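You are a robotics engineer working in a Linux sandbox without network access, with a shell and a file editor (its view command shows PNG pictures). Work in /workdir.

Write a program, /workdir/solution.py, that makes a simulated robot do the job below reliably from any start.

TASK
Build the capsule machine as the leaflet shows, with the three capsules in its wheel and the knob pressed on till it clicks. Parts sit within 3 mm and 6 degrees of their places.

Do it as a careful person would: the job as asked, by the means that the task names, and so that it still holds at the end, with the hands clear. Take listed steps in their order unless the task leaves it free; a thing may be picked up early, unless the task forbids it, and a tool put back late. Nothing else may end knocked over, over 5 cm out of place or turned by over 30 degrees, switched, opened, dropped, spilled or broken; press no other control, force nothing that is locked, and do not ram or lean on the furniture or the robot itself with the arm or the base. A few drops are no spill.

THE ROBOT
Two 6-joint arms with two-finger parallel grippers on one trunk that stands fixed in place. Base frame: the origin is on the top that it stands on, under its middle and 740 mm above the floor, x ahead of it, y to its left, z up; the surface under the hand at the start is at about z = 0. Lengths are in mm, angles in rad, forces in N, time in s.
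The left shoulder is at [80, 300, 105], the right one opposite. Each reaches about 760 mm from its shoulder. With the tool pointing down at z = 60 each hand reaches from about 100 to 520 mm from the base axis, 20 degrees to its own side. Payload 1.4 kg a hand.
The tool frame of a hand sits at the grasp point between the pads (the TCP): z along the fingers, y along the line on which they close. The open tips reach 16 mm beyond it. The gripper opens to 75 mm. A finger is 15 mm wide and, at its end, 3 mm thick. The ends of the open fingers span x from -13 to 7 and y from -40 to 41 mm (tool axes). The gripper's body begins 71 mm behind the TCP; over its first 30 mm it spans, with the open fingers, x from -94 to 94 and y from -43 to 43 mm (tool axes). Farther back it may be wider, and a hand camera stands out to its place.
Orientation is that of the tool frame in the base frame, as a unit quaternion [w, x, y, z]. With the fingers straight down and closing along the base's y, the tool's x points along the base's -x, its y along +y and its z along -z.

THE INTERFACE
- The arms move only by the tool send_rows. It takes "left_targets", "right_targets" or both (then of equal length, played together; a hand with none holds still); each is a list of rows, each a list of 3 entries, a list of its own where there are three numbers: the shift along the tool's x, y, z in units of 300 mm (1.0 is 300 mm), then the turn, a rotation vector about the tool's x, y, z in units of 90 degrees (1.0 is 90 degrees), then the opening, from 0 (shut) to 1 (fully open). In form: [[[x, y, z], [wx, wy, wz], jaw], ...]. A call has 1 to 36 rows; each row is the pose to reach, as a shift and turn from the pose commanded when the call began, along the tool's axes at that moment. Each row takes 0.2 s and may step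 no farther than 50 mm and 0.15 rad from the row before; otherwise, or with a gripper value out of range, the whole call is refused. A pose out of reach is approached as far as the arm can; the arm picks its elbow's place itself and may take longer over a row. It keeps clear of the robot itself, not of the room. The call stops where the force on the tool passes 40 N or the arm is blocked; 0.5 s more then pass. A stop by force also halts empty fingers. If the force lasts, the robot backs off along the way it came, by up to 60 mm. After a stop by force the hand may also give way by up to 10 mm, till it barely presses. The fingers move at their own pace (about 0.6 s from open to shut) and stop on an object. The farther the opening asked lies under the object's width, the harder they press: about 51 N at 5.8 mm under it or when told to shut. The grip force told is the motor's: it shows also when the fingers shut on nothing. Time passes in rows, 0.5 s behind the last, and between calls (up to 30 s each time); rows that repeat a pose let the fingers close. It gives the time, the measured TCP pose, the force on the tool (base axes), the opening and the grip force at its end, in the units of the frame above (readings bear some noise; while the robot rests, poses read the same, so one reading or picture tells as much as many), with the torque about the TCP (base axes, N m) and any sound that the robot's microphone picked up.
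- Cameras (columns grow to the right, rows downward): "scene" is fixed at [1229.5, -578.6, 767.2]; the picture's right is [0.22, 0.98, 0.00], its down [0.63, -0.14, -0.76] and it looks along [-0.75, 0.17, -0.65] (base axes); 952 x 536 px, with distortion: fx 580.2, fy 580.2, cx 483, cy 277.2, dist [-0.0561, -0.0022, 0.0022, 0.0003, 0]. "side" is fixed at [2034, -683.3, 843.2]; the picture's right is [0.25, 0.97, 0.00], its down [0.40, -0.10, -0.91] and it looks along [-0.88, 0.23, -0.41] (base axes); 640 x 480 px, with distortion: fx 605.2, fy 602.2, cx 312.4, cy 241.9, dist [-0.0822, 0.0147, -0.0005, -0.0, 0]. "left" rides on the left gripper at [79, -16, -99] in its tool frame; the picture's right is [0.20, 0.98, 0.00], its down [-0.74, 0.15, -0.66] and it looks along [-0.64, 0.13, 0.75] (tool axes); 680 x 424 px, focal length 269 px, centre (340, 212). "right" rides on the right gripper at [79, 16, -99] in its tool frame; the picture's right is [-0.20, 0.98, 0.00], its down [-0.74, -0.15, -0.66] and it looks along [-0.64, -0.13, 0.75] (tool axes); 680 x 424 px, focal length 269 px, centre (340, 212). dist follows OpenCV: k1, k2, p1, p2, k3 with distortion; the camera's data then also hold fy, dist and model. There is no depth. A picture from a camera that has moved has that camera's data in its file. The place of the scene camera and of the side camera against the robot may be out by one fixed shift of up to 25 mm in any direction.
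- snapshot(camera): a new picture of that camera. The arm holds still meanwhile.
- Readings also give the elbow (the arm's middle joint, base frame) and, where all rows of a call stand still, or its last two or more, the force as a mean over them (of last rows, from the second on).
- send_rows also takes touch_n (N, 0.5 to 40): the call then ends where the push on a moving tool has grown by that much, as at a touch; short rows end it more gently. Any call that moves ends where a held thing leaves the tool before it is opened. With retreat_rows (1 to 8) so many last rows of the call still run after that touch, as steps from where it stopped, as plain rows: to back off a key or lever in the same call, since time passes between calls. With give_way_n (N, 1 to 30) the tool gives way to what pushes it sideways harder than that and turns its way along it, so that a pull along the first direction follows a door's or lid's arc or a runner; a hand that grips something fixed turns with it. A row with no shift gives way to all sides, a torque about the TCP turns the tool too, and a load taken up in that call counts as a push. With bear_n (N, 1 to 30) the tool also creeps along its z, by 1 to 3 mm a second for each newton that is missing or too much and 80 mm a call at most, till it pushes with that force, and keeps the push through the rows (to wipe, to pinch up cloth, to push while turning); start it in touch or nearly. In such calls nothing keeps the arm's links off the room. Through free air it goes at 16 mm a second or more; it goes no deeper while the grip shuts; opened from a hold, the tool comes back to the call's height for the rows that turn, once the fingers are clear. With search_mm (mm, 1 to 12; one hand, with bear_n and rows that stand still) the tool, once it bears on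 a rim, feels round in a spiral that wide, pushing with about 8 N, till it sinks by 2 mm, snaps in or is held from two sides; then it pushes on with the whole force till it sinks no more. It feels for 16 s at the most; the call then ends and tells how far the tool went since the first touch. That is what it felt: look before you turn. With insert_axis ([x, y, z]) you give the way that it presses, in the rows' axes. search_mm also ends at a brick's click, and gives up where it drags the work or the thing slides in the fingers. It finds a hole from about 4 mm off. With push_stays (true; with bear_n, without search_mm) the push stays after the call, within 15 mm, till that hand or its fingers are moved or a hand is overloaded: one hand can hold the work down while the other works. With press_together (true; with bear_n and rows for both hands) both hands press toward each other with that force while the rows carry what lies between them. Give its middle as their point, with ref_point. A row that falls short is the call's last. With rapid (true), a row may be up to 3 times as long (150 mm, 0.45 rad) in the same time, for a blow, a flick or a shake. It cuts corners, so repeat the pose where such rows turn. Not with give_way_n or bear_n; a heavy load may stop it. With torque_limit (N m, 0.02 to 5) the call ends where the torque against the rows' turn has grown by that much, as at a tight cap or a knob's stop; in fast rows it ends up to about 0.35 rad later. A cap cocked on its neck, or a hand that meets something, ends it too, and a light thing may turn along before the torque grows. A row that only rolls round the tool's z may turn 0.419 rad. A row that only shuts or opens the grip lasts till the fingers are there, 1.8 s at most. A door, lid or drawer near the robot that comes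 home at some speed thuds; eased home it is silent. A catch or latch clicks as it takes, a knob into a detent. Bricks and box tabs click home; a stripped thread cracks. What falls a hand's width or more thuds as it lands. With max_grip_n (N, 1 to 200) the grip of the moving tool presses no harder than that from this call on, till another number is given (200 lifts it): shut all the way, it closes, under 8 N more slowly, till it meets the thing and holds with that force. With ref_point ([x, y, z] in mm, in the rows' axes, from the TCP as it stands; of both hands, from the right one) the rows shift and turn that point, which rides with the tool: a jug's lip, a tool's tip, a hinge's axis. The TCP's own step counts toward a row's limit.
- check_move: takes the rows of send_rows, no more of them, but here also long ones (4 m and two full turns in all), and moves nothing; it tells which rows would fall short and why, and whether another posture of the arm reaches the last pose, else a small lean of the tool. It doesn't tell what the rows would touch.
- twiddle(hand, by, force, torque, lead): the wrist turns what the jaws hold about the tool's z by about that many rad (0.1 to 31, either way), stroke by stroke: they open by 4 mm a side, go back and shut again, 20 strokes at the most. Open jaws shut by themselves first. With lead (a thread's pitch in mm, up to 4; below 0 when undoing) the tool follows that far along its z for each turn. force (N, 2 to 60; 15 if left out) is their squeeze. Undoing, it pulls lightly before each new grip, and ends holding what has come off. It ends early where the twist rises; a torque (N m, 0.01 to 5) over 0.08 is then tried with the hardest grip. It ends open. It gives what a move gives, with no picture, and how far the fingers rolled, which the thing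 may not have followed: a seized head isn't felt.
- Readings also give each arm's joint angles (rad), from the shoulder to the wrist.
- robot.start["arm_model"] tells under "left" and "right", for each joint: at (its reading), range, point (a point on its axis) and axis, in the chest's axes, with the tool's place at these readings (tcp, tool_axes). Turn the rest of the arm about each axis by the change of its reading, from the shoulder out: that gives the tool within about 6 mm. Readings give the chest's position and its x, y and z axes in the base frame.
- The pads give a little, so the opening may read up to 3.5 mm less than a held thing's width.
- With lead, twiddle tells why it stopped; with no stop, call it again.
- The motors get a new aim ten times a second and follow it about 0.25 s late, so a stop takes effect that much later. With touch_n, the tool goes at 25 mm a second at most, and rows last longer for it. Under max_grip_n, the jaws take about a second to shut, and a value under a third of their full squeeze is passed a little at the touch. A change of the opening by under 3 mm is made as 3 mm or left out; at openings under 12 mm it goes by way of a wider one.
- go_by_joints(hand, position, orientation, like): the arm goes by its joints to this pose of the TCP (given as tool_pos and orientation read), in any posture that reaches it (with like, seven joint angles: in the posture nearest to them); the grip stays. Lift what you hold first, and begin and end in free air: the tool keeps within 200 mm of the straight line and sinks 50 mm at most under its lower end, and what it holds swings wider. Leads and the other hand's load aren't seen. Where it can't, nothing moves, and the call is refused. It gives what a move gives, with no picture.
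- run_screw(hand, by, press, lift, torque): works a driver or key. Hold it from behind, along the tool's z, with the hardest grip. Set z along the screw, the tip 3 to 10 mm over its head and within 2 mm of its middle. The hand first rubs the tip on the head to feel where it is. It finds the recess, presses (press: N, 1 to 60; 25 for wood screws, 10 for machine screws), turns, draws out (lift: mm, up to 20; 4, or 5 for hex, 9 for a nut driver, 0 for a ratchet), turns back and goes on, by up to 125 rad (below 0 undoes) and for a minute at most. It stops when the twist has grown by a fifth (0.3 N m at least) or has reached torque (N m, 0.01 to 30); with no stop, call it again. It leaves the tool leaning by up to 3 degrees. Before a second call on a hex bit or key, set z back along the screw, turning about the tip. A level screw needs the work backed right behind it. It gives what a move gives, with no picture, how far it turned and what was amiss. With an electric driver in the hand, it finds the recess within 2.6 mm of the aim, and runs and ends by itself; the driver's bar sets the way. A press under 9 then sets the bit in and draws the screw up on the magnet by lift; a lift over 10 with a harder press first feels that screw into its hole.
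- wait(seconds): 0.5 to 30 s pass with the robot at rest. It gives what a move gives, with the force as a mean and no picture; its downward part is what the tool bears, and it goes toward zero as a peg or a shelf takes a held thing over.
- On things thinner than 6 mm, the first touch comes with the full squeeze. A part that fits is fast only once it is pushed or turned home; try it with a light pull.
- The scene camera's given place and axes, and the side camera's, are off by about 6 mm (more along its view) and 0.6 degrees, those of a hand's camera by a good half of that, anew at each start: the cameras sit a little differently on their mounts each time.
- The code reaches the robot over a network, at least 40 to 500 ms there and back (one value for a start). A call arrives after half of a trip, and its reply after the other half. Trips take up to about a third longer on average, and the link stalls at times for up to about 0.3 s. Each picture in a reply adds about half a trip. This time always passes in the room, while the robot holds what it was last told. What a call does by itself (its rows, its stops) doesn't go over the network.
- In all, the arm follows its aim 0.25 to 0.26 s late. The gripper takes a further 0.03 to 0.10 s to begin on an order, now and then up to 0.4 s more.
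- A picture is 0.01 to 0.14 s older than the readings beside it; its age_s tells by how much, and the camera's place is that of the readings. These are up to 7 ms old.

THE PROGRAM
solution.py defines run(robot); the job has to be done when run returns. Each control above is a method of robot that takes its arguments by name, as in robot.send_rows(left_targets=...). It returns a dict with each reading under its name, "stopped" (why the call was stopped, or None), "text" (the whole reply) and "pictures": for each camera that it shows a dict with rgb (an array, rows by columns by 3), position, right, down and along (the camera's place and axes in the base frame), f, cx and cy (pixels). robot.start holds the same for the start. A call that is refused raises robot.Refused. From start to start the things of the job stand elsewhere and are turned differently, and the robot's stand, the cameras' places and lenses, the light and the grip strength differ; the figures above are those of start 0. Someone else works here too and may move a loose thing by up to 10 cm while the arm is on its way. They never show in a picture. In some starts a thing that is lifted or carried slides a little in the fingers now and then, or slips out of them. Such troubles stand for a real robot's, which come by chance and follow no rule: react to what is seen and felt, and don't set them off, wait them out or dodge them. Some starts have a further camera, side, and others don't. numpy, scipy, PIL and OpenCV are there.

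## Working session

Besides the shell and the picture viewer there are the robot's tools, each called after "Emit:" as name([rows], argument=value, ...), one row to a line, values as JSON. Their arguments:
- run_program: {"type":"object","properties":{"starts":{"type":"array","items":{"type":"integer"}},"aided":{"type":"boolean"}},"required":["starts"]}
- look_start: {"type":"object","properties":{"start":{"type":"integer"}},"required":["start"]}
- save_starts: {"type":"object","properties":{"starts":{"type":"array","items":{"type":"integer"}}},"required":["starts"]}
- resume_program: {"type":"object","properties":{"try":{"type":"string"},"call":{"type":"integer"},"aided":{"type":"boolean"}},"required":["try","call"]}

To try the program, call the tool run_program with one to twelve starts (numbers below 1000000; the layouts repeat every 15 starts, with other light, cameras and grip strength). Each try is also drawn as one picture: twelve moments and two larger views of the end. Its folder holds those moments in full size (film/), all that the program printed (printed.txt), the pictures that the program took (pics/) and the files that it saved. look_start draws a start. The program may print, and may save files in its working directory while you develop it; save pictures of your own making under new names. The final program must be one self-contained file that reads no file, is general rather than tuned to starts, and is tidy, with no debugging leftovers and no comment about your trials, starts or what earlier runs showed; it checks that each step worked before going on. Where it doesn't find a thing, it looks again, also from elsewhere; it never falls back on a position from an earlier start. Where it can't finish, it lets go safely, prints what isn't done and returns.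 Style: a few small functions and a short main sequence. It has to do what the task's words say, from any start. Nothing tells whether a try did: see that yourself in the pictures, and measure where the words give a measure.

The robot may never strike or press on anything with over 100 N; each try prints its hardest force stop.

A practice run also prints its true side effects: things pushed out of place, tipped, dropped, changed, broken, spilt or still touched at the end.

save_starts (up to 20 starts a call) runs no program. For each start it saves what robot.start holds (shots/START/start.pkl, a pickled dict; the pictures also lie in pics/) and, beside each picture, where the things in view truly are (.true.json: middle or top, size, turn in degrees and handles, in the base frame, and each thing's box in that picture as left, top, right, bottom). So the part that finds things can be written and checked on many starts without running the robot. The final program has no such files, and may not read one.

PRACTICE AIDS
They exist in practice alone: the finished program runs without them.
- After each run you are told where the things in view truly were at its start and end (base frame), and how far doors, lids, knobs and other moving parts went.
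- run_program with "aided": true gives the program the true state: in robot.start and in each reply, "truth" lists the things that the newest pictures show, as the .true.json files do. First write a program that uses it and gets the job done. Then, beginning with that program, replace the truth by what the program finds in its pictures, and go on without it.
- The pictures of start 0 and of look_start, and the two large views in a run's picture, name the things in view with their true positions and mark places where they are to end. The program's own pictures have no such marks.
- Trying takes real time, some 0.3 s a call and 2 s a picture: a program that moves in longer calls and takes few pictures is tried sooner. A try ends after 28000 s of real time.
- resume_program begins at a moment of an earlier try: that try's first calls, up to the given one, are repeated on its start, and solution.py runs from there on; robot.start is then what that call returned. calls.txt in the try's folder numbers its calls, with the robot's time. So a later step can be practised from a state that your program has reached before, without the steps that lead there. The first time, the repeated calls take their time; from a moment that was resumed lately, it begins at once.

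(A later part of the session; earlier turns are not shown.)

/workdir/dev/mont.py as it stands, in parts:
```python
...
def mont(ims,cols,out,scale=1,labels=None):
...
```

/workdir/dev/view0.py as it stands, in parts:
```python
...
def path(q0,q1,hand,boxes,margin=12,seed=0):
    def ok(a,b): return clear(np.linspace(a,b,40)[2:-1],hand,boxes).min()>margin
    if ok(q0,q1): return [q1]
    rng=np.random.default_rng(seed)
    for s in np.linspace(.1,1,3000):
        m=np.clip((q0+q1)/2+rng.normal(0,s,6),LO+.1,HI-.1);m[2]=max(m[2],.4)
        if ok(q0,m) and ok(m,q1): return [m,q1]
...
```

```bash
cd /workdir; cat dev/kin0.py dev/meas.py; cat dev/view0.py
```

```text
import numpy as np
from scipy.spatial.transform import Rotation

np.set_printoptions(precision=2, suppress=True, linewidth=160)
def rx(a): c,s=np.cos(a),np.sin(a); return np.array([[1,0,0],[0,c,-s],[0,s,c]])
def ry(a): c,s=np.cos(a),np.sin(a); return np.array([[c,0,s],[0,1,0],[-s,0,c]])
def rz(a): c,s=np.cos(a),np.sin(a); return np.array([[c,-s,0],[s,c,0],[0,0,1]])
def pose(R=np.eye(3),p=(0,0,0)):
    T=np.eye(4);T[:3,:3]=R;T[:3,3]=p;return T
inv=np.linalg.inv
BASE={'right':np.array([60.,-300,105]),'left':np.array([60.,300,105])}
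LO=np.array([-2.583,-1.536,0.035,-1.536,-1.536,-2.059]);HI=np.array([2.583,2.059,3.054,1.536,1.536,2.059])
FORE=np.hypot(60,245);BEND=np.arctan2(60,245)
def fk(q,hand='right'):
    a=q[1]+q[2]+q[3]
    R1=rz(q[0]);R=R1@ry(a)@rx(q[4])@rz(q[5])
    w=np.array([20.,0,0])+ry(q[1])@[0,0,264]+ry(q[1]+q[2])@[-60,0,245]+ry(a)@[0,0,74]
    return pose(R,BASE[hand]+R1@w+R@[44,0,166.2])
def ik(T,hand='right'):
    R=T[:3,:3];w=T[:3,3]-R@[44,0,166.2]-BASE[hand]
    q0=np.arctan2(w[1],w[0]);M=rz(-q0)@R
    b=-np.arcsin(M[1,2]);a=np.arctan2(M[0,2],M[2,2])%(2*np.pi);c=np.arctan2(M[1,0],M[1,1])
    r=np.hypot(w[0],w[1])-20-74*np.sin(a);z=w[2]-74*np.cos(a)
    ce=(r*r+z*z-264**2-FORE**2)/(2*264*FORE)
    if abs(ce)>1: return None
    e=np.arccos(ce);q1=np.arctan2(r,z)-np.arctan2(FORE*np.sin(e),264+FORE*ce)
    q=np.array([q0,q1,e+BEND,a-q1-e-BEND,b,c])
    return q if (q>=LO).all() and (q<=HI).all() else None
def joints(r,hand):
    j=r[hand+'_joint angles'];s=1 if hand=='right' else -1
    return np.array([s*j[0],j[1],j[3],j[4],s*(j[5]-np.pi/2),s*j[6]])
def seven(q,hand):
    s=1 if hand=='right' else -1
    return [float(v) for v in (s*q[0],q[1],0,q[2],q[3],s*q[4]+np.pi/2,s*q[5])]
def measured(r,hand):
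    return pose(Rotation.from_quat(r[hand+'_orientation'],scalar_first=True).as_matrix(),r[hand+'_tool_pos'])
def rotvec(R): return Rotation.from_matrix(R).as_rotvec()
def row(A,B,jaw):
    D=inv(A)@B
    return [(D[:3,3]/300).tolist(),(rotvec(D[:3,:3])/(np.pi/2)).tolist(),float(jaw)]
def gj(robot,hand,T):
    q=ik(T,hand)
    return robot.go_by_joints(hand=hand,position=T[:3,3].tolist(),orientation=Rotation.from_matrix(T[:3,:3]).as_quat(scalar_first=True).tolist(),like=seven(q,hand))
def tool(p,tilt=0,roll=0,side=0,hand='right'):
    h=np.arctan2(p[1]-BASE[hand][1],p[0]-60)
    return pose(rz(h)@ry(np.radians(180-tilt))@rx(np.radians(side))@rz(np.radians(roll)),p)
from geo import *
HUES=dict(teal=(180,24,.22),blue=(122,25,.15),purple=(72,24,.2),yellow=(-84,12,.55),orange=(-52,13,.46),red=(-12,22,.42))
def prepare(pic):
    rgb=pic['rgb'].astype(np.float32);l=np.log(cv2.GaussianBlur(rgb,(0,0),.8)+8)
    a,b=l[...,0]-l[...,1],l[...,2]-l[...,1];hue=np.degrees(np.arctan2(b,a));sat=np.hypot(a,b)
    step=lambda v:np.clip(v+.5,0,1)
    M={c:step((w-np.abs((hue-h+180)%360-180))/8)*step((sat-s)/(.3*s)) for c,(h,w,s) in HUES.items()}
    v=np.exp(l.mean(2))-8
    M['white']=step((.17-sat)/.08)*step((v-85)/30)
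    M['dark']=step((.2-sat)/.1)*step((85-v)/20)
    pic['maps']=M
    sm=cv2.GaussianBlur(rgb,(0,0),.6)
    pic['feat']=np.dstack([sm.mean(2),(sm[...,0]-sm[...,1])*1.2,(sm[...,2]-sm[...,1])*1.2])
def sample(img,u):
    sh=u.shape[:-1];u=u.reshape(-1,2).astype(np.float32);n=len(u)
    u=np.vstack([u,np.zeros((-n%500,2),np.float32)]).reshape(-1,500,2)
    o=cv2.remap(img,u,None,cv2.INTER_LINEAR,borderMode=cv2.BORDER_REPLICATE)
    return o.reshape(-1,*img.shape[2:])[:n].reshape(*sh,*img.shape[2:])
def find_edges(pic,u,nrm,cols,reach):
    """cols: per sample pair of colour names (None unknown)"""
    R=int(np.ceil(reach*2))+5;t=np.arange(-R,R+1)*.5
    tn=np.c_[-nrm[:,1],nrm[:,0]];U=u[:,None]+nrm[:,None]*t[None,:,None]
    F=sum(sample(pic['feat'],U+k*tn[:,None]) for k in(-1.2,0,1.2))/3
    g=np.zeros(U.shape[:2]);g[:,1:-1]=np.linalg.norm(F[:,2:]-F[:,:-2],axis=2)
    w=np.ones_like(g)
    for c in set(cols.ravel())-{None}:
        k=np.nonzero((cols==c).any(1))[0];m=sample(pic['maps'][c],U[k])
        for side,sh in((0,3),(1,-3)):
            ms=np.roll(m,sh,1);w[k]*=.1+np.where((cols[k,side]==c)[:,None],ms,1-.8*ms)
    peak=(g>=np.roll(g,1,1))&(g>np.roll(g,-1,1))&(np.abs(t)<=reach)
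    s=peak*np.sqrt(g)*w*np.exp(-.5*(t/(.6*reach))**2)
    j=np.clip(s.argmax(1),1,len(t)-2);r=np.arange(len(u))
    a,b,c=g[r,j-1],g[r,j],g[r,j+1]
    d=t[j]+.25*(a-c)/np.minimum(a-2*b+c,-1e-6)
    q=(s[r,j]>0)*np.clip((b-2.5)/8,0,1)*np.minimum(w[r,j],1)
    return np.where(q>0,d,0),q
def twist(v):
    T=np.eye(4);T[:3,:3]=Rotation.from_rotvec(v[3:]).as_matrix();T[:3,3]=v[:3];return T
def overlay(pic,bodies,sc=3,only=None):
    im=cv2.resize((255*(pic['rgb'][...,::-1]/255.)**.8).astype(np.uint8),None,fx=sc,fy=sc,interpolation=cv2.INTER_CUBIC)
    for i,(S,T) in enumerate(bodies):
        if only is not None and i not in only: continue
        k,*_=visible_edges(pic,bodies,i,px=6/sc)
        for x,y in (project(pic,apply(T,S.P[k]))+.5)*sc-.5: cv2.circle(im,(int(round(x)),int(round(y))),1 if sc>2 else 0,(255,0,255) if S.colour not in('purple','red') else (0,255,0),-1)
    return im
def fkv(Q,hand='right'):
    def R_(ax,a):
        c,s=np.cos(a),np.sin(a);M=np.zeros((len(a),3,3));i,j=[(1,2),(2,0),(0,1)][ax]
        M[:,ax,ax]=1;M[:,i,i]=c;M[:,j,j]=c;M[:,j,i]=s;M[:,i,j]=-s;return M
    a=Q[:,1]+Q[:,2]+Q[:,3];R1=R_(2,Q[:,0]);Ra=R1@R_(1,a);R=Ra@R_(0,Q[:,4])@R_(2,Q[:,5])
    el=BASE[hand]+R1@[20.,0,0]+R1@R_(1,Q[:,1])@[0,0,264.]
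    wr=el+R1@R_(1,Q[:,1]+Q[:,2])@[-60.,0,245]
    w=wr+Ra@[0,0,74.]
    return R,w+R@[44,0,166.2],el,wr,w,Ra
CAMP={'right':np.array([79.8,14.8,-99]),'left':np.array([78.5,-15.9,-98.5])}
def camR(hand):
    s=1 if hand=='right' else -1
    r=np.array([-.202*s,.979,.001]);a=np.array([-.643,-.133*s,.754]);a/=np.linalg.norm(a);r-=a*(r@a);r/=np.linalg.norm(r)
    return np.array([r,np.cross(a,r),a]).T
HP=np.array([[0,y,z] for y in(-40,40) for z in (14,-10,-35)]+[[x,y,-62] for x in(5,-45,-90) for y in(-55,0,55)]+[[80,15,-99],[80,-15,-99],[20,0,-115],[-44,0,-110]],float)
def clear(Q,hand,boxes):
    R,p,el,wr,w,Ra=fkv(Q,hand)
    P=np.concatenate([p[:,None]+HP@R.transpose(0,2,1),np.stack([el,wr,(el+wr)/2,w,w+Ra@[-75.,0,0]],1)],1)
    rad=np.r_[np.full(len(HP),10.),40,40,35,35,38]
    d=(P[...,2]-rad).min(1)
    for T,h in boxes:
        L=np.abs((P-T[:3,3])@T[:3,:3])-h
        d=np.minimum(d,(np.linalg.norm(np.maximum(L,0),axis=2)-rad).min(1))
    return d
def findview(hand,target,eye,boxes,margin=20,pix=(340,105),seed=0):
    rng=np.random.default_rng(seed)
    Q=rng.uniform(LO+.08,HI-.08,(60000,6))
    for it in range(14):
        R,p,*_=fkv(Q,hand);c=p+R@CAMP[hand];v=np.einsum('nij,ni->nj',R@camR(hand),target-c)
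        u=v[:,:2]/np.maximum(v[:,2:],1)*269+[340,212]
        cost=np.linalg.norm(c-eye,axis=1)+np.minimum(np.hypot((u[:,0]-pix[0])*.3,u[:,1]-pix[1]),1000)*.5+10*np.abs(Q[:,4])
        k=np.argsort(cost)[:3000];Q=Q[k];cost=cost[k]+20*np.maximum(0,margin-clear(Q,hand,boxes))
        k=np.argsort(cost)[:100];Q=Q[k]
        best=Q[0],cost[k[0]]
        Q=np.clip(np.vstack([Q,np.repeat(Q,60,0)+rng.normal(0,.25*.75**it,(6000,6))]),LO+.08,HI-.08)
        Q[:,2]=np.maximum(Q[:,2],.35)
    return best
def tboxes(truth):
    B=[(pose(rz(np.radians(t['yaw'])),t['centre']),np.array(t['size'])/2) for t in truth]
    B.append((pose(p=(-60,0,400)),np.array([50,50,400.])))
    B.append((pose(rz(np.radians(-45)),(330,-640,120)),np.array([190,70,120.])))
    return B
def path(q0,q1,hand,boxes,margin=12,seed=0):
    def ok(a,b): return clear(np.linspace(a,b,40)[2:-1],hand,boxes).min()>margin
    if ok(q0,q1): return [q1]
    rng=np.random.default_rng(seed)
    for s in np.linspace(.1,1,3000):
        m=np.clip((q0+q1)/2+rng.normal(0,s,6),LO+.1,HI-.1);m[2]=max(m[2],.4)
        if ok(q0,m) and ok(m,q1): return [m,q1]
def runq(robot,hand,q0,qs,jaw=1):
    r=None
    for q1 in qs:
        n=int(np.ceil(max(np.abs(q1-q0).sum()/.13,2)))
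        Ts=[fk(q,hand) for q in np.linspace(q0,q1,n+1)]
        while max(np.linalg.norm(a[:3,3]-b[:3,3]) for a,b in zip(Ts,Ts[1:]))>45:
            n+=2;Ts=[fk(q,hand) for q in np.linspace(q0,q1,n+1)]
        for i in range(0,n,36):
            r=robot.send_rows(**{hand+'_targets':[row(Ts[i],T,jaw) for T in Ts[i+1:i+37]]})
            if r['stopped']: print('STOP',r['stopped'])
        q0=q1
    return r
```

View /workdir/start0/pics/000_scene.png

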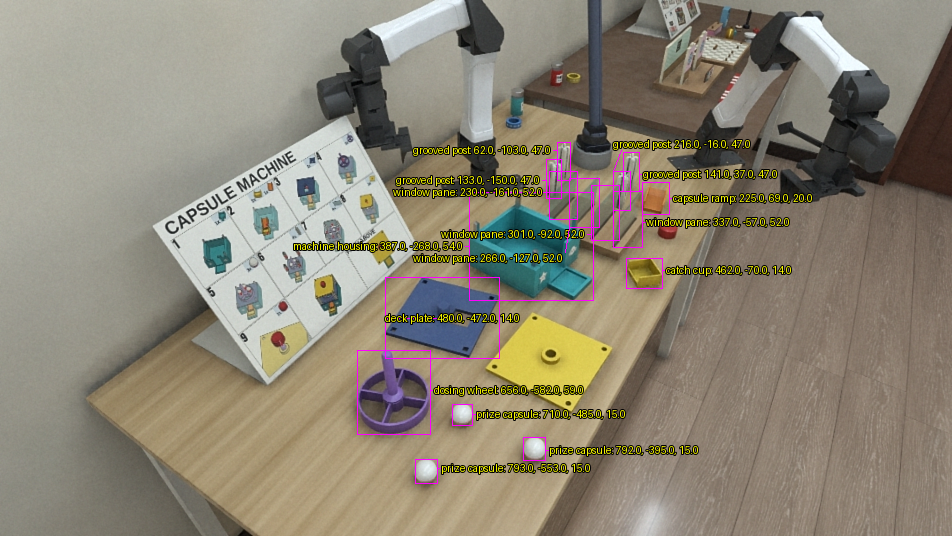

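```bash
cd /workdir; cat dev/mont.py dev/rect.py dev/ba0.py dev/ba2.py dev/an2.py; python -c "
import pickle
L=pickle.load(open('runs/004_start9/log.pkl','rb'))
for i,l in enumerate(L): print(i,l[0],l[1])
print(L[3][3].keys()); print(L[3][4].keys()); print(L[3][3]['text'])
P,V,D=pickle.load(open('tmp/ba2.pkl','rb'))
for k,d in D.items(): print(k,{a:round(float(b),1) for a,b in d.items()})
"; ls runs/004_start9 runs/004_start9/pics | head -80
```

```text
import sys,cv2,numpy as np,os
def mont(ims,cols,out,scale=1,labels=None):
    h=max(i.shape[0] for i in ims);w=max(i.shape[1] for i in ims)
    rows=(len(ims)+cols-1)//cols
    M=np.zeros((rows*h,cols*w,3),np.uint8)
    for k,i in enumerate(ims):
        i=i.copy()
        if labels: cv2.putText(i,str(labels[k]),(4,16),0,0.55,(0,0,255),2)
        M[k//cols*h:k//cols*h+i.shape[0],k%cols*w:k%cols*w+i.shape[1]]=i
    if scale!=1: M=cv2.resize(M,None,fx=scale,fy=scale,interpolation=cv2.INTER_AREA if scale<1 else cv2.INTER_CUBIC)
    cv2.imwrite(out,M)
if __name__=='__main__':
    cols=int(sys.argv[1]);sc=float(sys.argv[2]);fs=sys.argv[3:]
    mont([cv2.imread(f) for f in fs],cols,'/workdir/tmp/a.png',sc,[os.path.basename(f)[:-4] for f in fs])
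exec(open('ba0.py').read())
def rectify(v,T,ax,lim,sc,grid=10,gam=.85):
    """plane z=0 of T, x right, y up"""
    X,Y=np.meshgrid(np.arange(lim[0],lim[1],1/sc),np.arange(lim[3],lim[2],-1/sc))
    u=project(v['pic'],apply(inv(v['C'])@T,np.dstack([X,Y,0*X])))
    im=cv2.remap((255*(v['pic']['rgb'][...,::-1]/255.)**gam).astype(np.uint8),u.astype(np.float32),None,cv2.INTER_CUBIC)
    for x in range(int(np.ceil(lim[0]/grid))*grid,int(lim[1]),grid):
        for y in range(int(np.ceil(lim[2]/grid))*grid,int(lim[3]),grid):
            cv2.circle(im,(int(round((x-lim[0])*sc)),int(round((lim[3]-y)*sc))),2 if x==0 or y==0 else 1,(0,0,255) if x%(5*grid)==0 or y%(5*grid)==0 else (255,0,0),-1)
    return im
if __name__=='__main__':
    parts,V,D=pickle.load(open('../tmp/ba2.pkl','rb'))
    pn=[T for n,T in parts if n=='pane'];R=pose(pn[0][:3,:3],[*np.mean([T[:2,3] for T in pn],0),0]);print([ (inv(R)@T)[:3,3] for T in pn])
    a=[rectify(V[k],R@pose(p=(0,0,18)),0,(-90,90,-125,125),2.6) for k in(17,0,5,25)]
    mont(a,4,'../tmp/a1.png')
    F=pose(rx(np.pi/2))
    b=[rectify(V[k],pose(p=(0,0,-10))@pn[j]@F,0,(-75,75,0,105),4.1) for k,j in((17,0),(5,3),(5,2),(26,0),(18,0),(0,2))]
    mont(b,3,'../tmp/a2.png')
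    mont([cv2.imread('../tmp/a1.png')],1,'../tmp/a1.png');A,B=cv2.imread('../tmp/a1.png'),cv2.imread('../tmp/a2.png');w=min(A.shape[1],B.shape[1]);cv2.imwrite('../tmp/a.png',np.vstack([A[:,:w],B[:,:w]]))
import pickle,json,sys,copy
exec(open('kin0.py').read())
from meas import *
import models
from models import *
from mont import mont
NAME={'machine housing':'housing','capsule ramp':'ramp','catch cup':'cup','deck plate':'deck','dosing wheel':'wheel','prize capsule':'capsule','grooved post':'post','window pane':'pane'}
def truthparts(tr):
    P=[]
    for t in tr:
        n=NAME[t['name']];T=pose(rz(np.radians(t['yaw'])),[*t['centre'][:2],t['foot_top_z'][0]])
        if n=='housing': T=T@pose(p=(0,30,0))
        P.append([n,T])
    return P
def mirror(S): return S
def fingers(SH,opening): return [(SH['finger'],pose(p=(0,opening/2,0))),(SH['finger2'],pose(p=(0,-opening/2,0)))]
def shapes():
    SH={n:shape(n) for n in COL};S,_=build('finger',DIM['finger']);SH['finger2']=Shape([s*[1,-1,1] for s in S],colour='dark')
    SH['body']=Shape([box(-94,14,-58,58,-100,-67)],colour='dark');return SH
def bodies_of(SH,parts,v):
    Ci=inv(v['C']);B=[(SH[n],Ci@T) for n,T in parts]+[(SH['pegs'],Ci@parts[0][1])]
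    if 'X' in v: B+=[(S,inv(v['X'])@T) for S,T in fingers(SH,v['open'])+[(SH['body'],np.eye(4))]]
    return B
def coarse(pic,B,idx,rs=.09,ts=6):
    P=[];Nn=[];cs=[]
    for i in idx:
        c=B[i][0].colour
        if c is None: continue
        k,nrm,who,_=visible_edges(pic,B,i,px=5)
        m=(who[:,0]==i)!=(who[:,1]==i);P.append(apply(B[i][1],B[i][0].P[k[m]]));Nn.append(nrm[m]*np.where(who[m,0]==i,1,-1)[:,None]);cs+=[c]*m.sum()
    P=np.vstack(P);Nn=np.vstack(Nn);cs=np.array(cs);rng=np.random.default_rng(0)
    H=rng.normal(size=(1500,6))*([ts]*3+[rs*.6]*3)
    for it,bl in enumerate([6,4,3,2,1.5]):
        R=Rotation.from_rotvec(H[:,3:]).as_matrix();U=project(pic,P@R.transpose(0,2,1)+H[:,None,:3]);s=0
        for c in set(cs):
            m=cv2.GaussianBlur(pic['maps'][c],(0,0),bl);k=cs==c
            s=s+(sample(m,U[:,k]-Nn[k]*bl*1.3)-sample(m,U[:,k]+Nn[k]*bl*1.3)).sum(1)
        H=H[np.argsort(-s)[:20]];best=H[0]
        H=np.vstack([H,np.repeat(H,25,0)+rng.normal(size=(500,6))*([ts]*3+[.02]*3)*.7**it])
    return twist(best),s.max()/len(P)
exec(open('ba0.py').read())
import scipy.sparse as sp
def bundle(parts,V,iters,free_dims=True,psig=None,X=None):
    P0=[T.copy() for n,T in parts];D0=copy.deepcopy(DIM)
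    keys=[(g,k) for g in DIM for k in DIM[g] if k not in('top',)]
    hands=sorted({v.get('xk',v['hand']) for v in V if 'X' in v})
    nv,npart=len(V),len(parts);oP=6*nv;oD=oP+3*npart;oX=oD+len(keys);n=oX+6*len(hands)
    for it,reach in enumerate(iters):
        SH=shapes();A=np.zeros((n,n));b=np.zeros(n);dV={}
        for nm in COL:
            g='housing' if nm=='pegs' else nm;dV[nm]=[]
            for j,(gg,k) in enumerate(keys):
                if gg==g:
                    d=dict(DIM[g]);d[k]+=.01;s,c=build(nm,d);dV[nm].append((j,(np.vstack(s+c)-SH[nm].V)*100))
        dV['finger2']=[(j,d*[1,-1,1]) for j,d in dV['finger']]
        tot=[]
        for iv,v in enumerate(V):
            B=bodies_of(SH,parts,v);names=[p[0] for p in parts]+['pegs','finger','finger2'];pic=v['pic'];cols=np.array([S.colour for S,_ in B]+[None],object)
            for i,(S,T) in enumerate(B[:len(names)]):
                nm=names[i];fin=nm.startswith('fin')
                if np.linalg.norm(T[:3,3])>420: continue
                k,nrm,who,_=visible_edges(pic,B,i)
                if fin:
                    m=(who[:,0]!=who[:,1])&(S.P[k,2]>-58);k,nrm,who=k[m],nrm[m],who[m]
                if len(k)<5: continue
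                Pc=apply(T,S.P[k]);u=project(pic,Pc);d,q=find_edges(pic,u,nrm,cols[who],reach*(2 if fin else 1))
                G=np.stack([((project(pic,Pc+.01*e)-u)*nrm).sum(1)*100 for e in np.eye(3)],1)
                J=np.zeros((len(k),n));Gl=G@T[:3,:3]
                o=oX+6*hands.index(v.get('xk',v['hand'])) if fin else 6*iv
                J[:,o:o+3]=-G;J[:,o+3:o+6]=-np.cross(Pc,G)
                if not fin:
                    ip=0 if nm=='pegs' else i;J[:,oP+3*ip:oP+3*ip+2]=Gl[:,:2];J[:,oP+3*ip+2]=np.cross(S.P[k],Gl)[:,2]
                if free_dims and it>1:
                    for j,dv in dV[nm]: J[:,oD+j]=((dv[S.a[k]]*(1-S.t[k])+dv[S.b[k]]*S.t[k])*Gl).sum(1)
                w=q/(1+(d/(.25*reach*(2 if fin else 1)))**2)*(.3 if nm=='pane' else 1)
                A+=J.T@(J*w[:,None]);b+=J.T@(w*d);tot+=list(np.abs(d[q>.3]))
            A[6*iv:6*iv+6,6*iv:6*iv+6]+=np.diag([1/25]*3+[1/.03**2]*3)
        for i,(nm,T) in enumerate(parts):
            e=inv(P0[i])@T;e=np.r_[e[:2,3],np.arctan2(e[1,0],e[0,0])];w=np.array([1/.15**2]*2+[1/.003**2])*(1e-4 if nm in('lid','knob') else 1)
            A[oP+3*i:oP+3*i+3,oP+3*i:oP+3*i+3]+=np.diag(w);b[oP+3*i:oP+3*i+3]-=w*e
        for j,(g,k) in enumerate(keys): A[oD+j,oD+j]+=.5;b[oD+j]-=.05*(DIM[g][k]-D0[g][k])
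        A[oX:,oX:]+=np.diag(([1/9]*3+[1/.002**2]*3)*len(hands))
        x=np.linalg.solve(A,b)
        for iv,v in enumerate(V):
            v['C']=v['C']@twist(x[6*iv:6*iv+6])
            if 'X' in v: o=oX+6*hands.index(v.get('xk',v['hand']));v['X']=v['X']@twist(x[o:o+6])
        for i,p in enumerate(parts): e=x[oP+3*i:oP+3*i+3];p[1]=p[1]@pose(rz(e[2]),[e[0],e[1],0])
        for j,(g,k) in enumerate(keys): DIM[g][k]+=x[oD+j]
        print(it,reach,len(tot),np.median(tot).round(3),flush=True)
    sd=np.sqrt(np.diag(inv(A)))
    for g in DIM: print(g,' '.join('%s=%.1f%s'%(k,DIM[g][k],'?' if sd[oD+j]>.5 else '') for j,(gg,k) in enumerate(keys) if gg==g))
if __name__=='__main__':
    parts,V=pickle.load(open('../tmp/ba.pkl','rb'))
    for h in('left','right'):
        X=[v['X'] for v in V if v['hand']==h][0]
        for v in V:
            if v['hand']==h: v['X']=X.copy()
    bundle(parts,V,[8,6,6,6,5,4,4,3,3,2.5,2.5,2])
    pickle.dump((parts,V,DIM),open('../tmp/ba2.pkl','wb'))
    SH=shapes()
    mont([overlay(V[k]['pic'],bodies_of(SH,parts,V[k]),3)[:640,x:x+960] for k,x in((1,0),(6,400),(21,700),(25,500))],2,'../tmp/a.png')
exec(open('ba0.py').read())
def axes(q,hand):
    R1=rz(q[0]);a=q[1]+q[2]+q[3];Ra=R1@ry(a);R=Ra@rx(q[4])@rz(q[5])
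    s=BASE[hand]+R1@[20.,0,0];e=s+R1@ry(q[1])@[0,0,264.];w=e+R1@ry(q[1]+q[2])@[-60.,0,245];W=w+Ra@[0,0,74.]
    return np.array([BASE[hand],s,e,w,W,W]),np.array([[0,0,1],R1[:,1],R1[:,1],R1[:,1],Ra[:,0],R[:,2]]),pose(R,W+R@[44,0,166.2])
def jac(q,hand):
    P,A,T=axes(q,hand);return np.vstack([np.cross(A,T[:3,3]-P).T,A.T])
def gravity(q,hand):
    P,A,T=axes(q,hand);C=[(P[1]+P[2])/2,(P[2]+P[3])/2,(P[3]+P[4])/2,P[4]+T[:3,2]*10,P[4]+T[:3,:3]@[5,0,65]];m=[1.24,.85,.46,.35,.6]
    return np.array([sum(np.cross(C[k]-P[j],[0,0,-9.81*m[k]])@A[j] for k in range(max(j-1,0),5)) for j in range(6)])/1000
def feats(v,h):
    q=joints(v['r'],h);J=jac(q,h);T=fk(q,h);R=T[:3,:3];p=T[:3,3]-BASE[h];F={}
    F['off']=J*.03
    F['toolp']=np.vstack([R,np.zeros((3,3))])*4
    F['toolr']=np.vstack([np.zeros((3,3)),R])*.02
    F['base']=np.vstack([np.c_[np.eye(3)*3,np.cross(np.eye(3),p).T*.01],np.c_[np.zeros((3,3)),np.eye(3)*.01]])
    F['grav']=J*gravity(q,h)*[0,.003,.003,.02,.02,.02]
    F['back']=J*np.sign(q-v['q'])*.005
    F['sgn']=J*np.sign(gravity(q,h))*.005*[0,1,1,1,1,1]
    F['gain']=J*(q-[0,.4,1.5,1,0,0])*.01
    F['sin']=np.c_[J*np.sin(q),J*np.cos(q)]*.01
    P,A,_=axes(q,h)
    F['len']=np.vstack([unit(np.diff(P[1:5],axis=0)).T,np.zeros((3,3))])*2
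    tw=[]
    for j,d in((1,P[2]-P[1]),(2,P[3]-P[2]),(3,P[4]-P[3])):
        d=unit(d)
        for a in(d,np.cross(d,A[j])): tw.append(np.r_[np.cross(a,T[:3,3]-P[j]),a])
    F['twist']=np.array(tw).T*.01
    return F
def analyse(V,h,sets):
    W=np.array([1]*3+[250]*3)
    E=[];Fs=[]
    for v in V:
        M=fk(joints(v['r'],h),h) if 0 else measured(v['r'],h);T=v['C']@inv(v['X'])
        E.append(np.r_[T[:3,3]-M[:3,3],rotvec(T[:3,:3]@M[:3,:3].T)]*W);Fs.append(feats(v,h))
    E=np.array(E)
    for S in sets:
        A=np.array([np.hstack([F[s] for s in S])*W[:,None] for F in Fs]);res=[]
        fit=lambda A,E:np.linalg.solve(np.einsum('nij,nik->jk',A,A)+np.eye(A.shape[2]),np.einsum('nij,ni->j',A,E))
        for i in range(len(V)):
            k=np.arange(len(V))!=i;res.append(E[i]-A[i]@fit(A[k],E[k]))
        res=np.array(res);print(S,'loo',np.sqrt((res**2).mean(0))/W*([1]*3+[57.3]*3),fit(A,E).round(1) if len(S)<5 else '')
if __name__=='__main__':
    parts,V,D=pickle.load(open('../tmp/ba2.pkl','rb'))
    V=[v for v in V if v['hand']=='right' and v['k'] not in(13,15)]
    analyse(V,'right',[['off'],['off','toolp'],['off','toolp','toolr']]+[['off','toolp','toolr',x] for x in('base','grav','back','sgn','gain','sin','len','twist')]+[['off','toolp','toolr','base','grav','back','twist']])
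0 housing right
1 housing right
2 housing right
3 housing right
4 housing right
5 housing right
6 housing right
7 catch cup right
8 catch cup right
9 catch cup right
10 catch cup right
11 deck plate right
12 deck plate right
13 dosing wheel right
14 dosing wheel right
15 lid right
16 caps right
17 pane right
18 pane right
19 pane right
20 ramp left
21 ramp left
22 ramp left
23 ramp left
24 post left
25 post left
26 post left
27 post left
28 knob left
29 gripper left
30 scene scene
31 gripper left
32 scene scene
33 gripper left
34 scene scene
35 gripper left
36 scene scene
37 gripper left
38 scene scene
dict_keys(['stopped', 'text', 'clock', 'left_tool_pos', 'left_orientation', 'left_ft_force', 'left_wrist_torque', 'left_opening', 'left_finger_force', 'left_joint angles', 'left_elbow', 'right_tool_pos', 'right_orientation', 'right_ft_force', 'right_wrist_torque', 'right_opening', 'right_finger_force', 'right_joint angles', 'right_elbow', "right joints allow a turn about the tool's z of", 'chest position', 'chest axes', 'truth', 'pictures'])
dict_keys(['position', 'right', 'down', 'along', 'f', 'cx', 'cy', 'age_s', 'rgb'])
clock: 31.5
left_tool_pos: [339.6, 296.5, 180.5]
left_orientation: [0.178, -0.002, 0.984, -0.005]
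left_ft_force: [1.5, -0.4, 1.0]
left_wrist_torque: [-0.05, 0.0, 0.06]
left_opening: 75.1
left_finger_force: 0.1
left_joint angles: [0.007, -0.113, 0.0, 1.71, 1.187, 1.564, 0.014]
left_elbow: [50.0, 300.0, 367.0]
right_tool_pos: [434.4, -365.1, 91.9]
right_orientation: [-0.098, 0.727, 0.678, 0.046]
right_ft_force: [-4.4, 2.7, -1.6]
right_wrist_torque: [-0.08, -0.04, -0.01]
right_opening: 75.1
right_finger_force: 0.1
right_joint angles: [-0.356, 0.583, 0.0, 1.253, 1.442, 1.401, 1.272]
right_elbow: [214.9, -357.9, 324.9]
right joints allow a turn about the tool's z of: [0.698, -1.047]
chest position: [0.1, -0.0, 105.2]
chest axes: [[1.0, 0.0, 0.0], [0.0, 1.0, 0.0], [0.0, 0.0, 1.0]]
housing {'H': 69.0, 'sw': 15.4, 'bw': 7.9, 'fw': 7.6, 'fl': 7.9, 'op': 26.4, 'peg': 4.0, 'pc': 68.3, 'pt': 1.5, 'pz': 102.4, 'tx': 34.0, 'ti': 27.9, 'th': 10.3, 'ty0': -132.8, 'ty1': -81.3, 'ty2': -79.3, 'tf': 4.3, 'rx': 11.7, 'ry0': -31.9, 'ry1': -24.1, 'rz': 15.2, 'top': 108.0}
deck {'t': 6.0, 'h': 4.7, 'pc': 68.2, 'r': 11.7, 'r2': 11.0, 'zc': 25.5, 'hx': 18.8, 'hy0': -52.4, 'hy1': -15.5}
lid {'t': 7.1, 'h': 4.3, 'pc': 68.0, 'r': 15.8, 'ri': 8.9, 'z': 17.0}
wheel {'R': 55.3, 'Ri': 52.0, 'h': 21.0, 'sp': 1.7, 'hs': 21.4, 'hub': 16.1, 'hh': 24.7, 'sr': 7.9, 's2': 5.7, 'sz': 115.3}
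cup {'w': 2.8, 'fl': 0.4, 'low': 8.9, 'lw': 2.7}
ramp {'w': 2.8, 'z0': 7.4, 'z1': 23.3, 'zk': 15.5, 'yk': -13.0, 'h0': 25.4, 'h1': 39.3}
post {'g': 2.4, 'gd': 4.7, 'h': 83.9, 'fz': 81.3, 'fg': 3.6, 'r': 3.5, 'r2': 1.9, 'pz': 91.4}
knob {'r': 19.2, 'h': 19.7, 'r2': 19.2, 'z': 18.8}
capsule {'r': 15.9, 'z': 14.4}
pane {'t': 1.3}
finger {'x0': 6.5, 'x1': -5.2, 'z0': 14.5, 't0': 3.1, 'x2': 9.8, 'z2': -12.4, 't2': 4.9, 'x3': 14.1, 'z3': -58.2, 't3': 19.7, 'x4': 7.3, 'z4': -64.9, 'b2': -24.4, 'b3': -52.1, 'bz': -56.0}
runs/004_start9:
calls.txt
film
film.png
log.pkl
pics
printed.txt
solution.py

runs/004_start9/pics:
000_left.json
000_left.png
000_right.json
000_right.png
000_scene.json
000_scene.png
000_side.json
000_side.png
005_right.json
005_right.png
009_right.json
009_right.png
012_right.json
012_right.png
016_right.json
016_right.png
020_right.json
020_right.png
023_right.json
023_right.png
025_right.json
025_right.png
029_right.json
029_right.png
033_right.json
033_right.png
036_right.json
036_right.png
040_right.json
040_right.png
044_right.json
044_right.png
047_right.json
047_right.png
050_right.json
050_right.png
054_right.json
054_right.png
058_right.json
058_right.png
062_right.json
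062_right.png
066_right.json
066_right.png
070_right.json
070_right.png
073_right.json
073_right.png
077_left.json
077_left.png
081_left.json
081_left.png
085_left.json
085_left.png
088_left.json
088_left.png
092_left.json
092_left.png
096_left.json
096_left.png
098_left.json
098_left.png
101_left.json
101_left.png
104_left.json
104_left.png
109_left.json
109_left.png
110_scene.json
110_scene.png
```

```bash
cd /workdir; python -c "
import json,glob
for s in [0,1,2,4,5,6,7,8,9,10,11,12,13,14]:
    T=json.load(open(f'shots/{s}/pics/000_scene.true.json'))
    T=T if isinstance(T,list) else T[list(T)[0]]
    print(s,' | '.join('%s %d %d %d'%(t['name'].split()[-1][:4],t['centre'][0],t['centre'][1],t['yaw']) for t in T))
"; ls shots/1/pics
```

```text
000_left.json
000_left.png
000_left.true.json
000_right.json
000_right.png
000_right.true.json
000_scene.json
000_scene.png
000_scene.true.json
000_side.json
000_side.png
000_side.true.jsonTraceback (most recent call last):
  File "<string>", line 6, in <module>
    print(s,' | '.join('%s %d %d %d'%(t['name'].split()[-1][:4],t['centre'][0],t['centre'][1],t['yaw']) for t in T))
                                                                                                                 ^
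TypeError: 'float' object is not iterable
```

```bash
cd /workdir; head -c 700 shots/1/pics/000_scene.true.json; echo; python -c "
import json,glob
for s in [0,1,2,4,5,6,7,8,9,10,11,12,13,14]:
    T=json.load(open(f'shots/{s}/pics/000_scene.true.json'))
    T=[v for v in T.values() if isinstance(v,list) and v and isinstance(v[0],dict)][0]
    print(s,' | '.join('%s %d %d %d'%(t['name'].split()[-1][:4],t['centre'][0],t['centre'][1],t['yaw']) for t in T))
"; python - <<'E'
import pickle,sys,cv2,numpy as np
sys.path.insert(0,'dev')
from mont import mont
L=pickle.load(open('runs/004_start9/log.pkl','rb'))
mont([L[k][4]['rgb'][...,::-1] for k in (0,1,3,5,13,17)],2,'tmp/a.png',1.3,[0,1,3,5,13,17])
E
```

```text
{"time_s": 0.0, "things": [{"name": "machine housing", "centre": [354.0, -309.0, 54.0], "size": [158.0, 218.0, 108.0], "yaw": -48.0, "tilt": 0, "foot_top_z": [0.0, 108.0], "box": [412, 248, 499, 319]}, {"name": "capsule ramp", "centre": [519.0, -171.0, 20.0], "size": [44.0, 68.0, 40.0], "yaw": 91.0, "tilt": 0, "foot_top_z": [0.0, 40.0], "box": [497, 305, 519, 337]}, {"name": "catch cup", "centre": [354.0, -2.0, 14.0], "size": [54.0, 48.0, 28.0], "yaw": -57.0, "tilt": 0, "foot_top_z": [0.0, 28.0], "box": [548, 255, 575, 281]}, {"name": "deck plate", "centre": [491.0, -435.0, 14.0], "size": [158.0, 158.0, 28.0], "yaw": 137.0, "tilt": 0, "foot_top_z": [0.0, 28.0], "box": [361, 290, 448, 362]}, 
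0 hous 387 -268 128 | ramp 225 69 54 | cup 462 -70 179 | plat 480 -472 147 | whee 656 -582 -69 | caps 792 -395 -92 | caps 710 -485 -36 | caps 793 -553 169 | post 133 -150 100 | pane 337 -57 134 | post 141 37 122 | pane 301 -92 134 | post 62 -103 127 | pane 266 -127 134 | post 216 -16 140 | pane 230 -161 134
1 hous 354 -309 -48 | ramp 519 -171 91 | cup 354 -2 -57 | plat 491 -435 137 | whee 617 -591 167 | caps 705 -500 -63 | caps 775 -555 -97 | caps 759 -465 114 | post 239 66 145 | pane 259 -117 144 | post 134 56 135 | pane 229 -157 144 | post 66 -135 117 | pane 199 -197 144 | post -7 -126 132 | pane 169 -238 144
2 hous 386 -255 133 | ramp 307 -19 142 | cup 273 64 -92 | plat 492 -480 49 | whee 685 -668 43 | caps 700 -503 178 | caps 764 -571 -140 | caps 764 -398 -149 | post 203 6 119 | pane 279 -95 135 | post 74 -118 147 | pane 244 -131 135 | post 151 -27 127 | pane 209 -166 135 | post 33 -181 124 | pane 173 -202 135
4 hous 405 -261 136 | ramp 377 -68 -118 | cup 522 -142 -155 | plat 488 -458 -138 | whee 593 -649 -160 | caps 569 -191 -135 | caps 664 -486 -143 | caps 725 -429 -152 | post 278 -46 95 | pane 264 -127 143 | post 96 19 166 | pane 234 -166 143 | post 157 0 152 | pane 204 -206 143 | post 110 -68 153 | pane 173 -246 143
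5 hous 410 -244 129 | ramp 188 103 -45 | cup 318 1 124 | plat 517 -451 147 | whee 701 -627 106 | caps 690 -461 32 | caps 754 -491 -168 | caps 549 -613 -13 | post 149 -33 96 | pane 237 -106 137 | post 124 11 167 | pane 203 -142 137 | post 51 -117 119 | pane 169 -179 137 | post 79 -81 136 | pane 134 -215 137
6 hous 408 -230 140 | ramp 340 -41 151 | cup 207 82 -138 | plat 502 -441 133 | whee 648 -659 -91 | caps 729 -432 101 | caps 463 -568 -141 | caps 549 -587 -113 | post 261 -22 143 | pane 253 -92 140 | post 90 13 133 | pane 221 -130 140 | post 35 -149 141 | pane 188 -169 140 | post 135 46 120 | pane 156 -207 140
7 hous 383 -247 141 | ramp 446 -63 -118 | cup 524 -126 -110 | plat 472 -432 134 | whee 623 -526 -54 | caps 688 -625 -54 | caps 717 -428 116 | caps 772 -519 11 | post 233 51 147 | pane 249 -101 139 | post 167 -3 108 | pane 216 -139 139 | post 74 -128 139 | pane 184 -176 139 | post 18 -174 176 | pane 151 -214 139
8 hous 304 -184 130 | ramp 424 -63 73 | cup 367 3 -55 | plat 418 -381 -29 | whee 553 -608 102 | caps 660 -389 -113 | caps 480 -514 -63 | caps 713 -475 -101 | post 119 96 163 | pane 207 -22 136 | post 204 111 146 | pane 173 -58 136 | post 12 -147 172 | pane 138 -94 136 | post -46 -71 141 | pane 103 -130 136
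9 hous 308 -291 133 | ramp 329 29 14 | cup 455 -191 -124 | plat 456 -400 137 | whee 666 -578 111 | caps 650 -411 9 | caps 727 -478 -17 | caps 758 -414 -176 | post 130 -20 104 | pane 263 -73 130 | post 170 80 129 | pane 224 -105 130 | post 17 -81 162 | pane 186 -137 130 | post 99 34 136 | pane 148 -169 130
10 hous 380 -266 136 | ramp 227 90 6 | cup 467 -111 -34 | plat 444 -470 126 | whee 614 -581 -132 | caps 545 -192 -142 | caps 759 -545 -54 | caps 715 -504 -163 | post 170 4 121 | pane 282 -55 136 | post 87 10 160 | pane 247 -91 136 | post 51 -98 127 | pane 212 -127 136 | post 77 -147 147 | pane 177 -163 136
11 hous 439 -226 -44 | ramp 279 -384 3 | cup 265 90 -14 | plat 506 -433 141 | whee 729 -448 39 | caps 816 -386 8 | caps 617 -561 172 | caps 529 -591 -89 | post 147 -46 125 | pane 294 -70 144 | post 194 109 140 | pane 265 -111 144 | post 33 -183 120 | pane 235 -151 144 | post 137 13 172 | pane 206 -192 144
12 hous 323 -308 129 | ramp 220 100 -164 | cup 398 -154 37 | plat 417 -496 130 | whee 546 -610 43 | caps 656 -478 -143 | caps 713 -536 -133 | caps 684 -616 -137 | post 293 -37 150 | pane 260 -95 135 | post 152 -33 151 | pane 225 -130 135 | post 55 -127 106 | pane 189 -165 135 | post 2 -102 104 | pane 153 -200 135
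13 hous 419 -234 125 | ramp 202 -410 -134 | cup 315 8 139 | plat 485 -446 133 | whee 564 -587 47 | caps 779 -565 96 | caps 673 -470 158 | caps 811 -473 124 | post 166 -4 126 | pane 257 -81 137 | post 230 60 104 | pane 223 -118 137 | post 59 -81 143 | pane 188 -154 137 | post 87 21 165 | pane 154 -190 137
14 hous 375 -269 146 | ramp 446 -74 106 | cup 317 84 144 | plat 489 -456 136 | whee 644 -656 168 | caps 522 -604 159 | caps 594 -536 -166 | caps 729 -578 -93 | post 203 12 140 | pane 290 -81 127 | post 162 -7 142 | pane 250 -111 127 | post 60 -170 130 | pane 210 -141 127 | post 65 -103 157 | pane 170 -171 127
```

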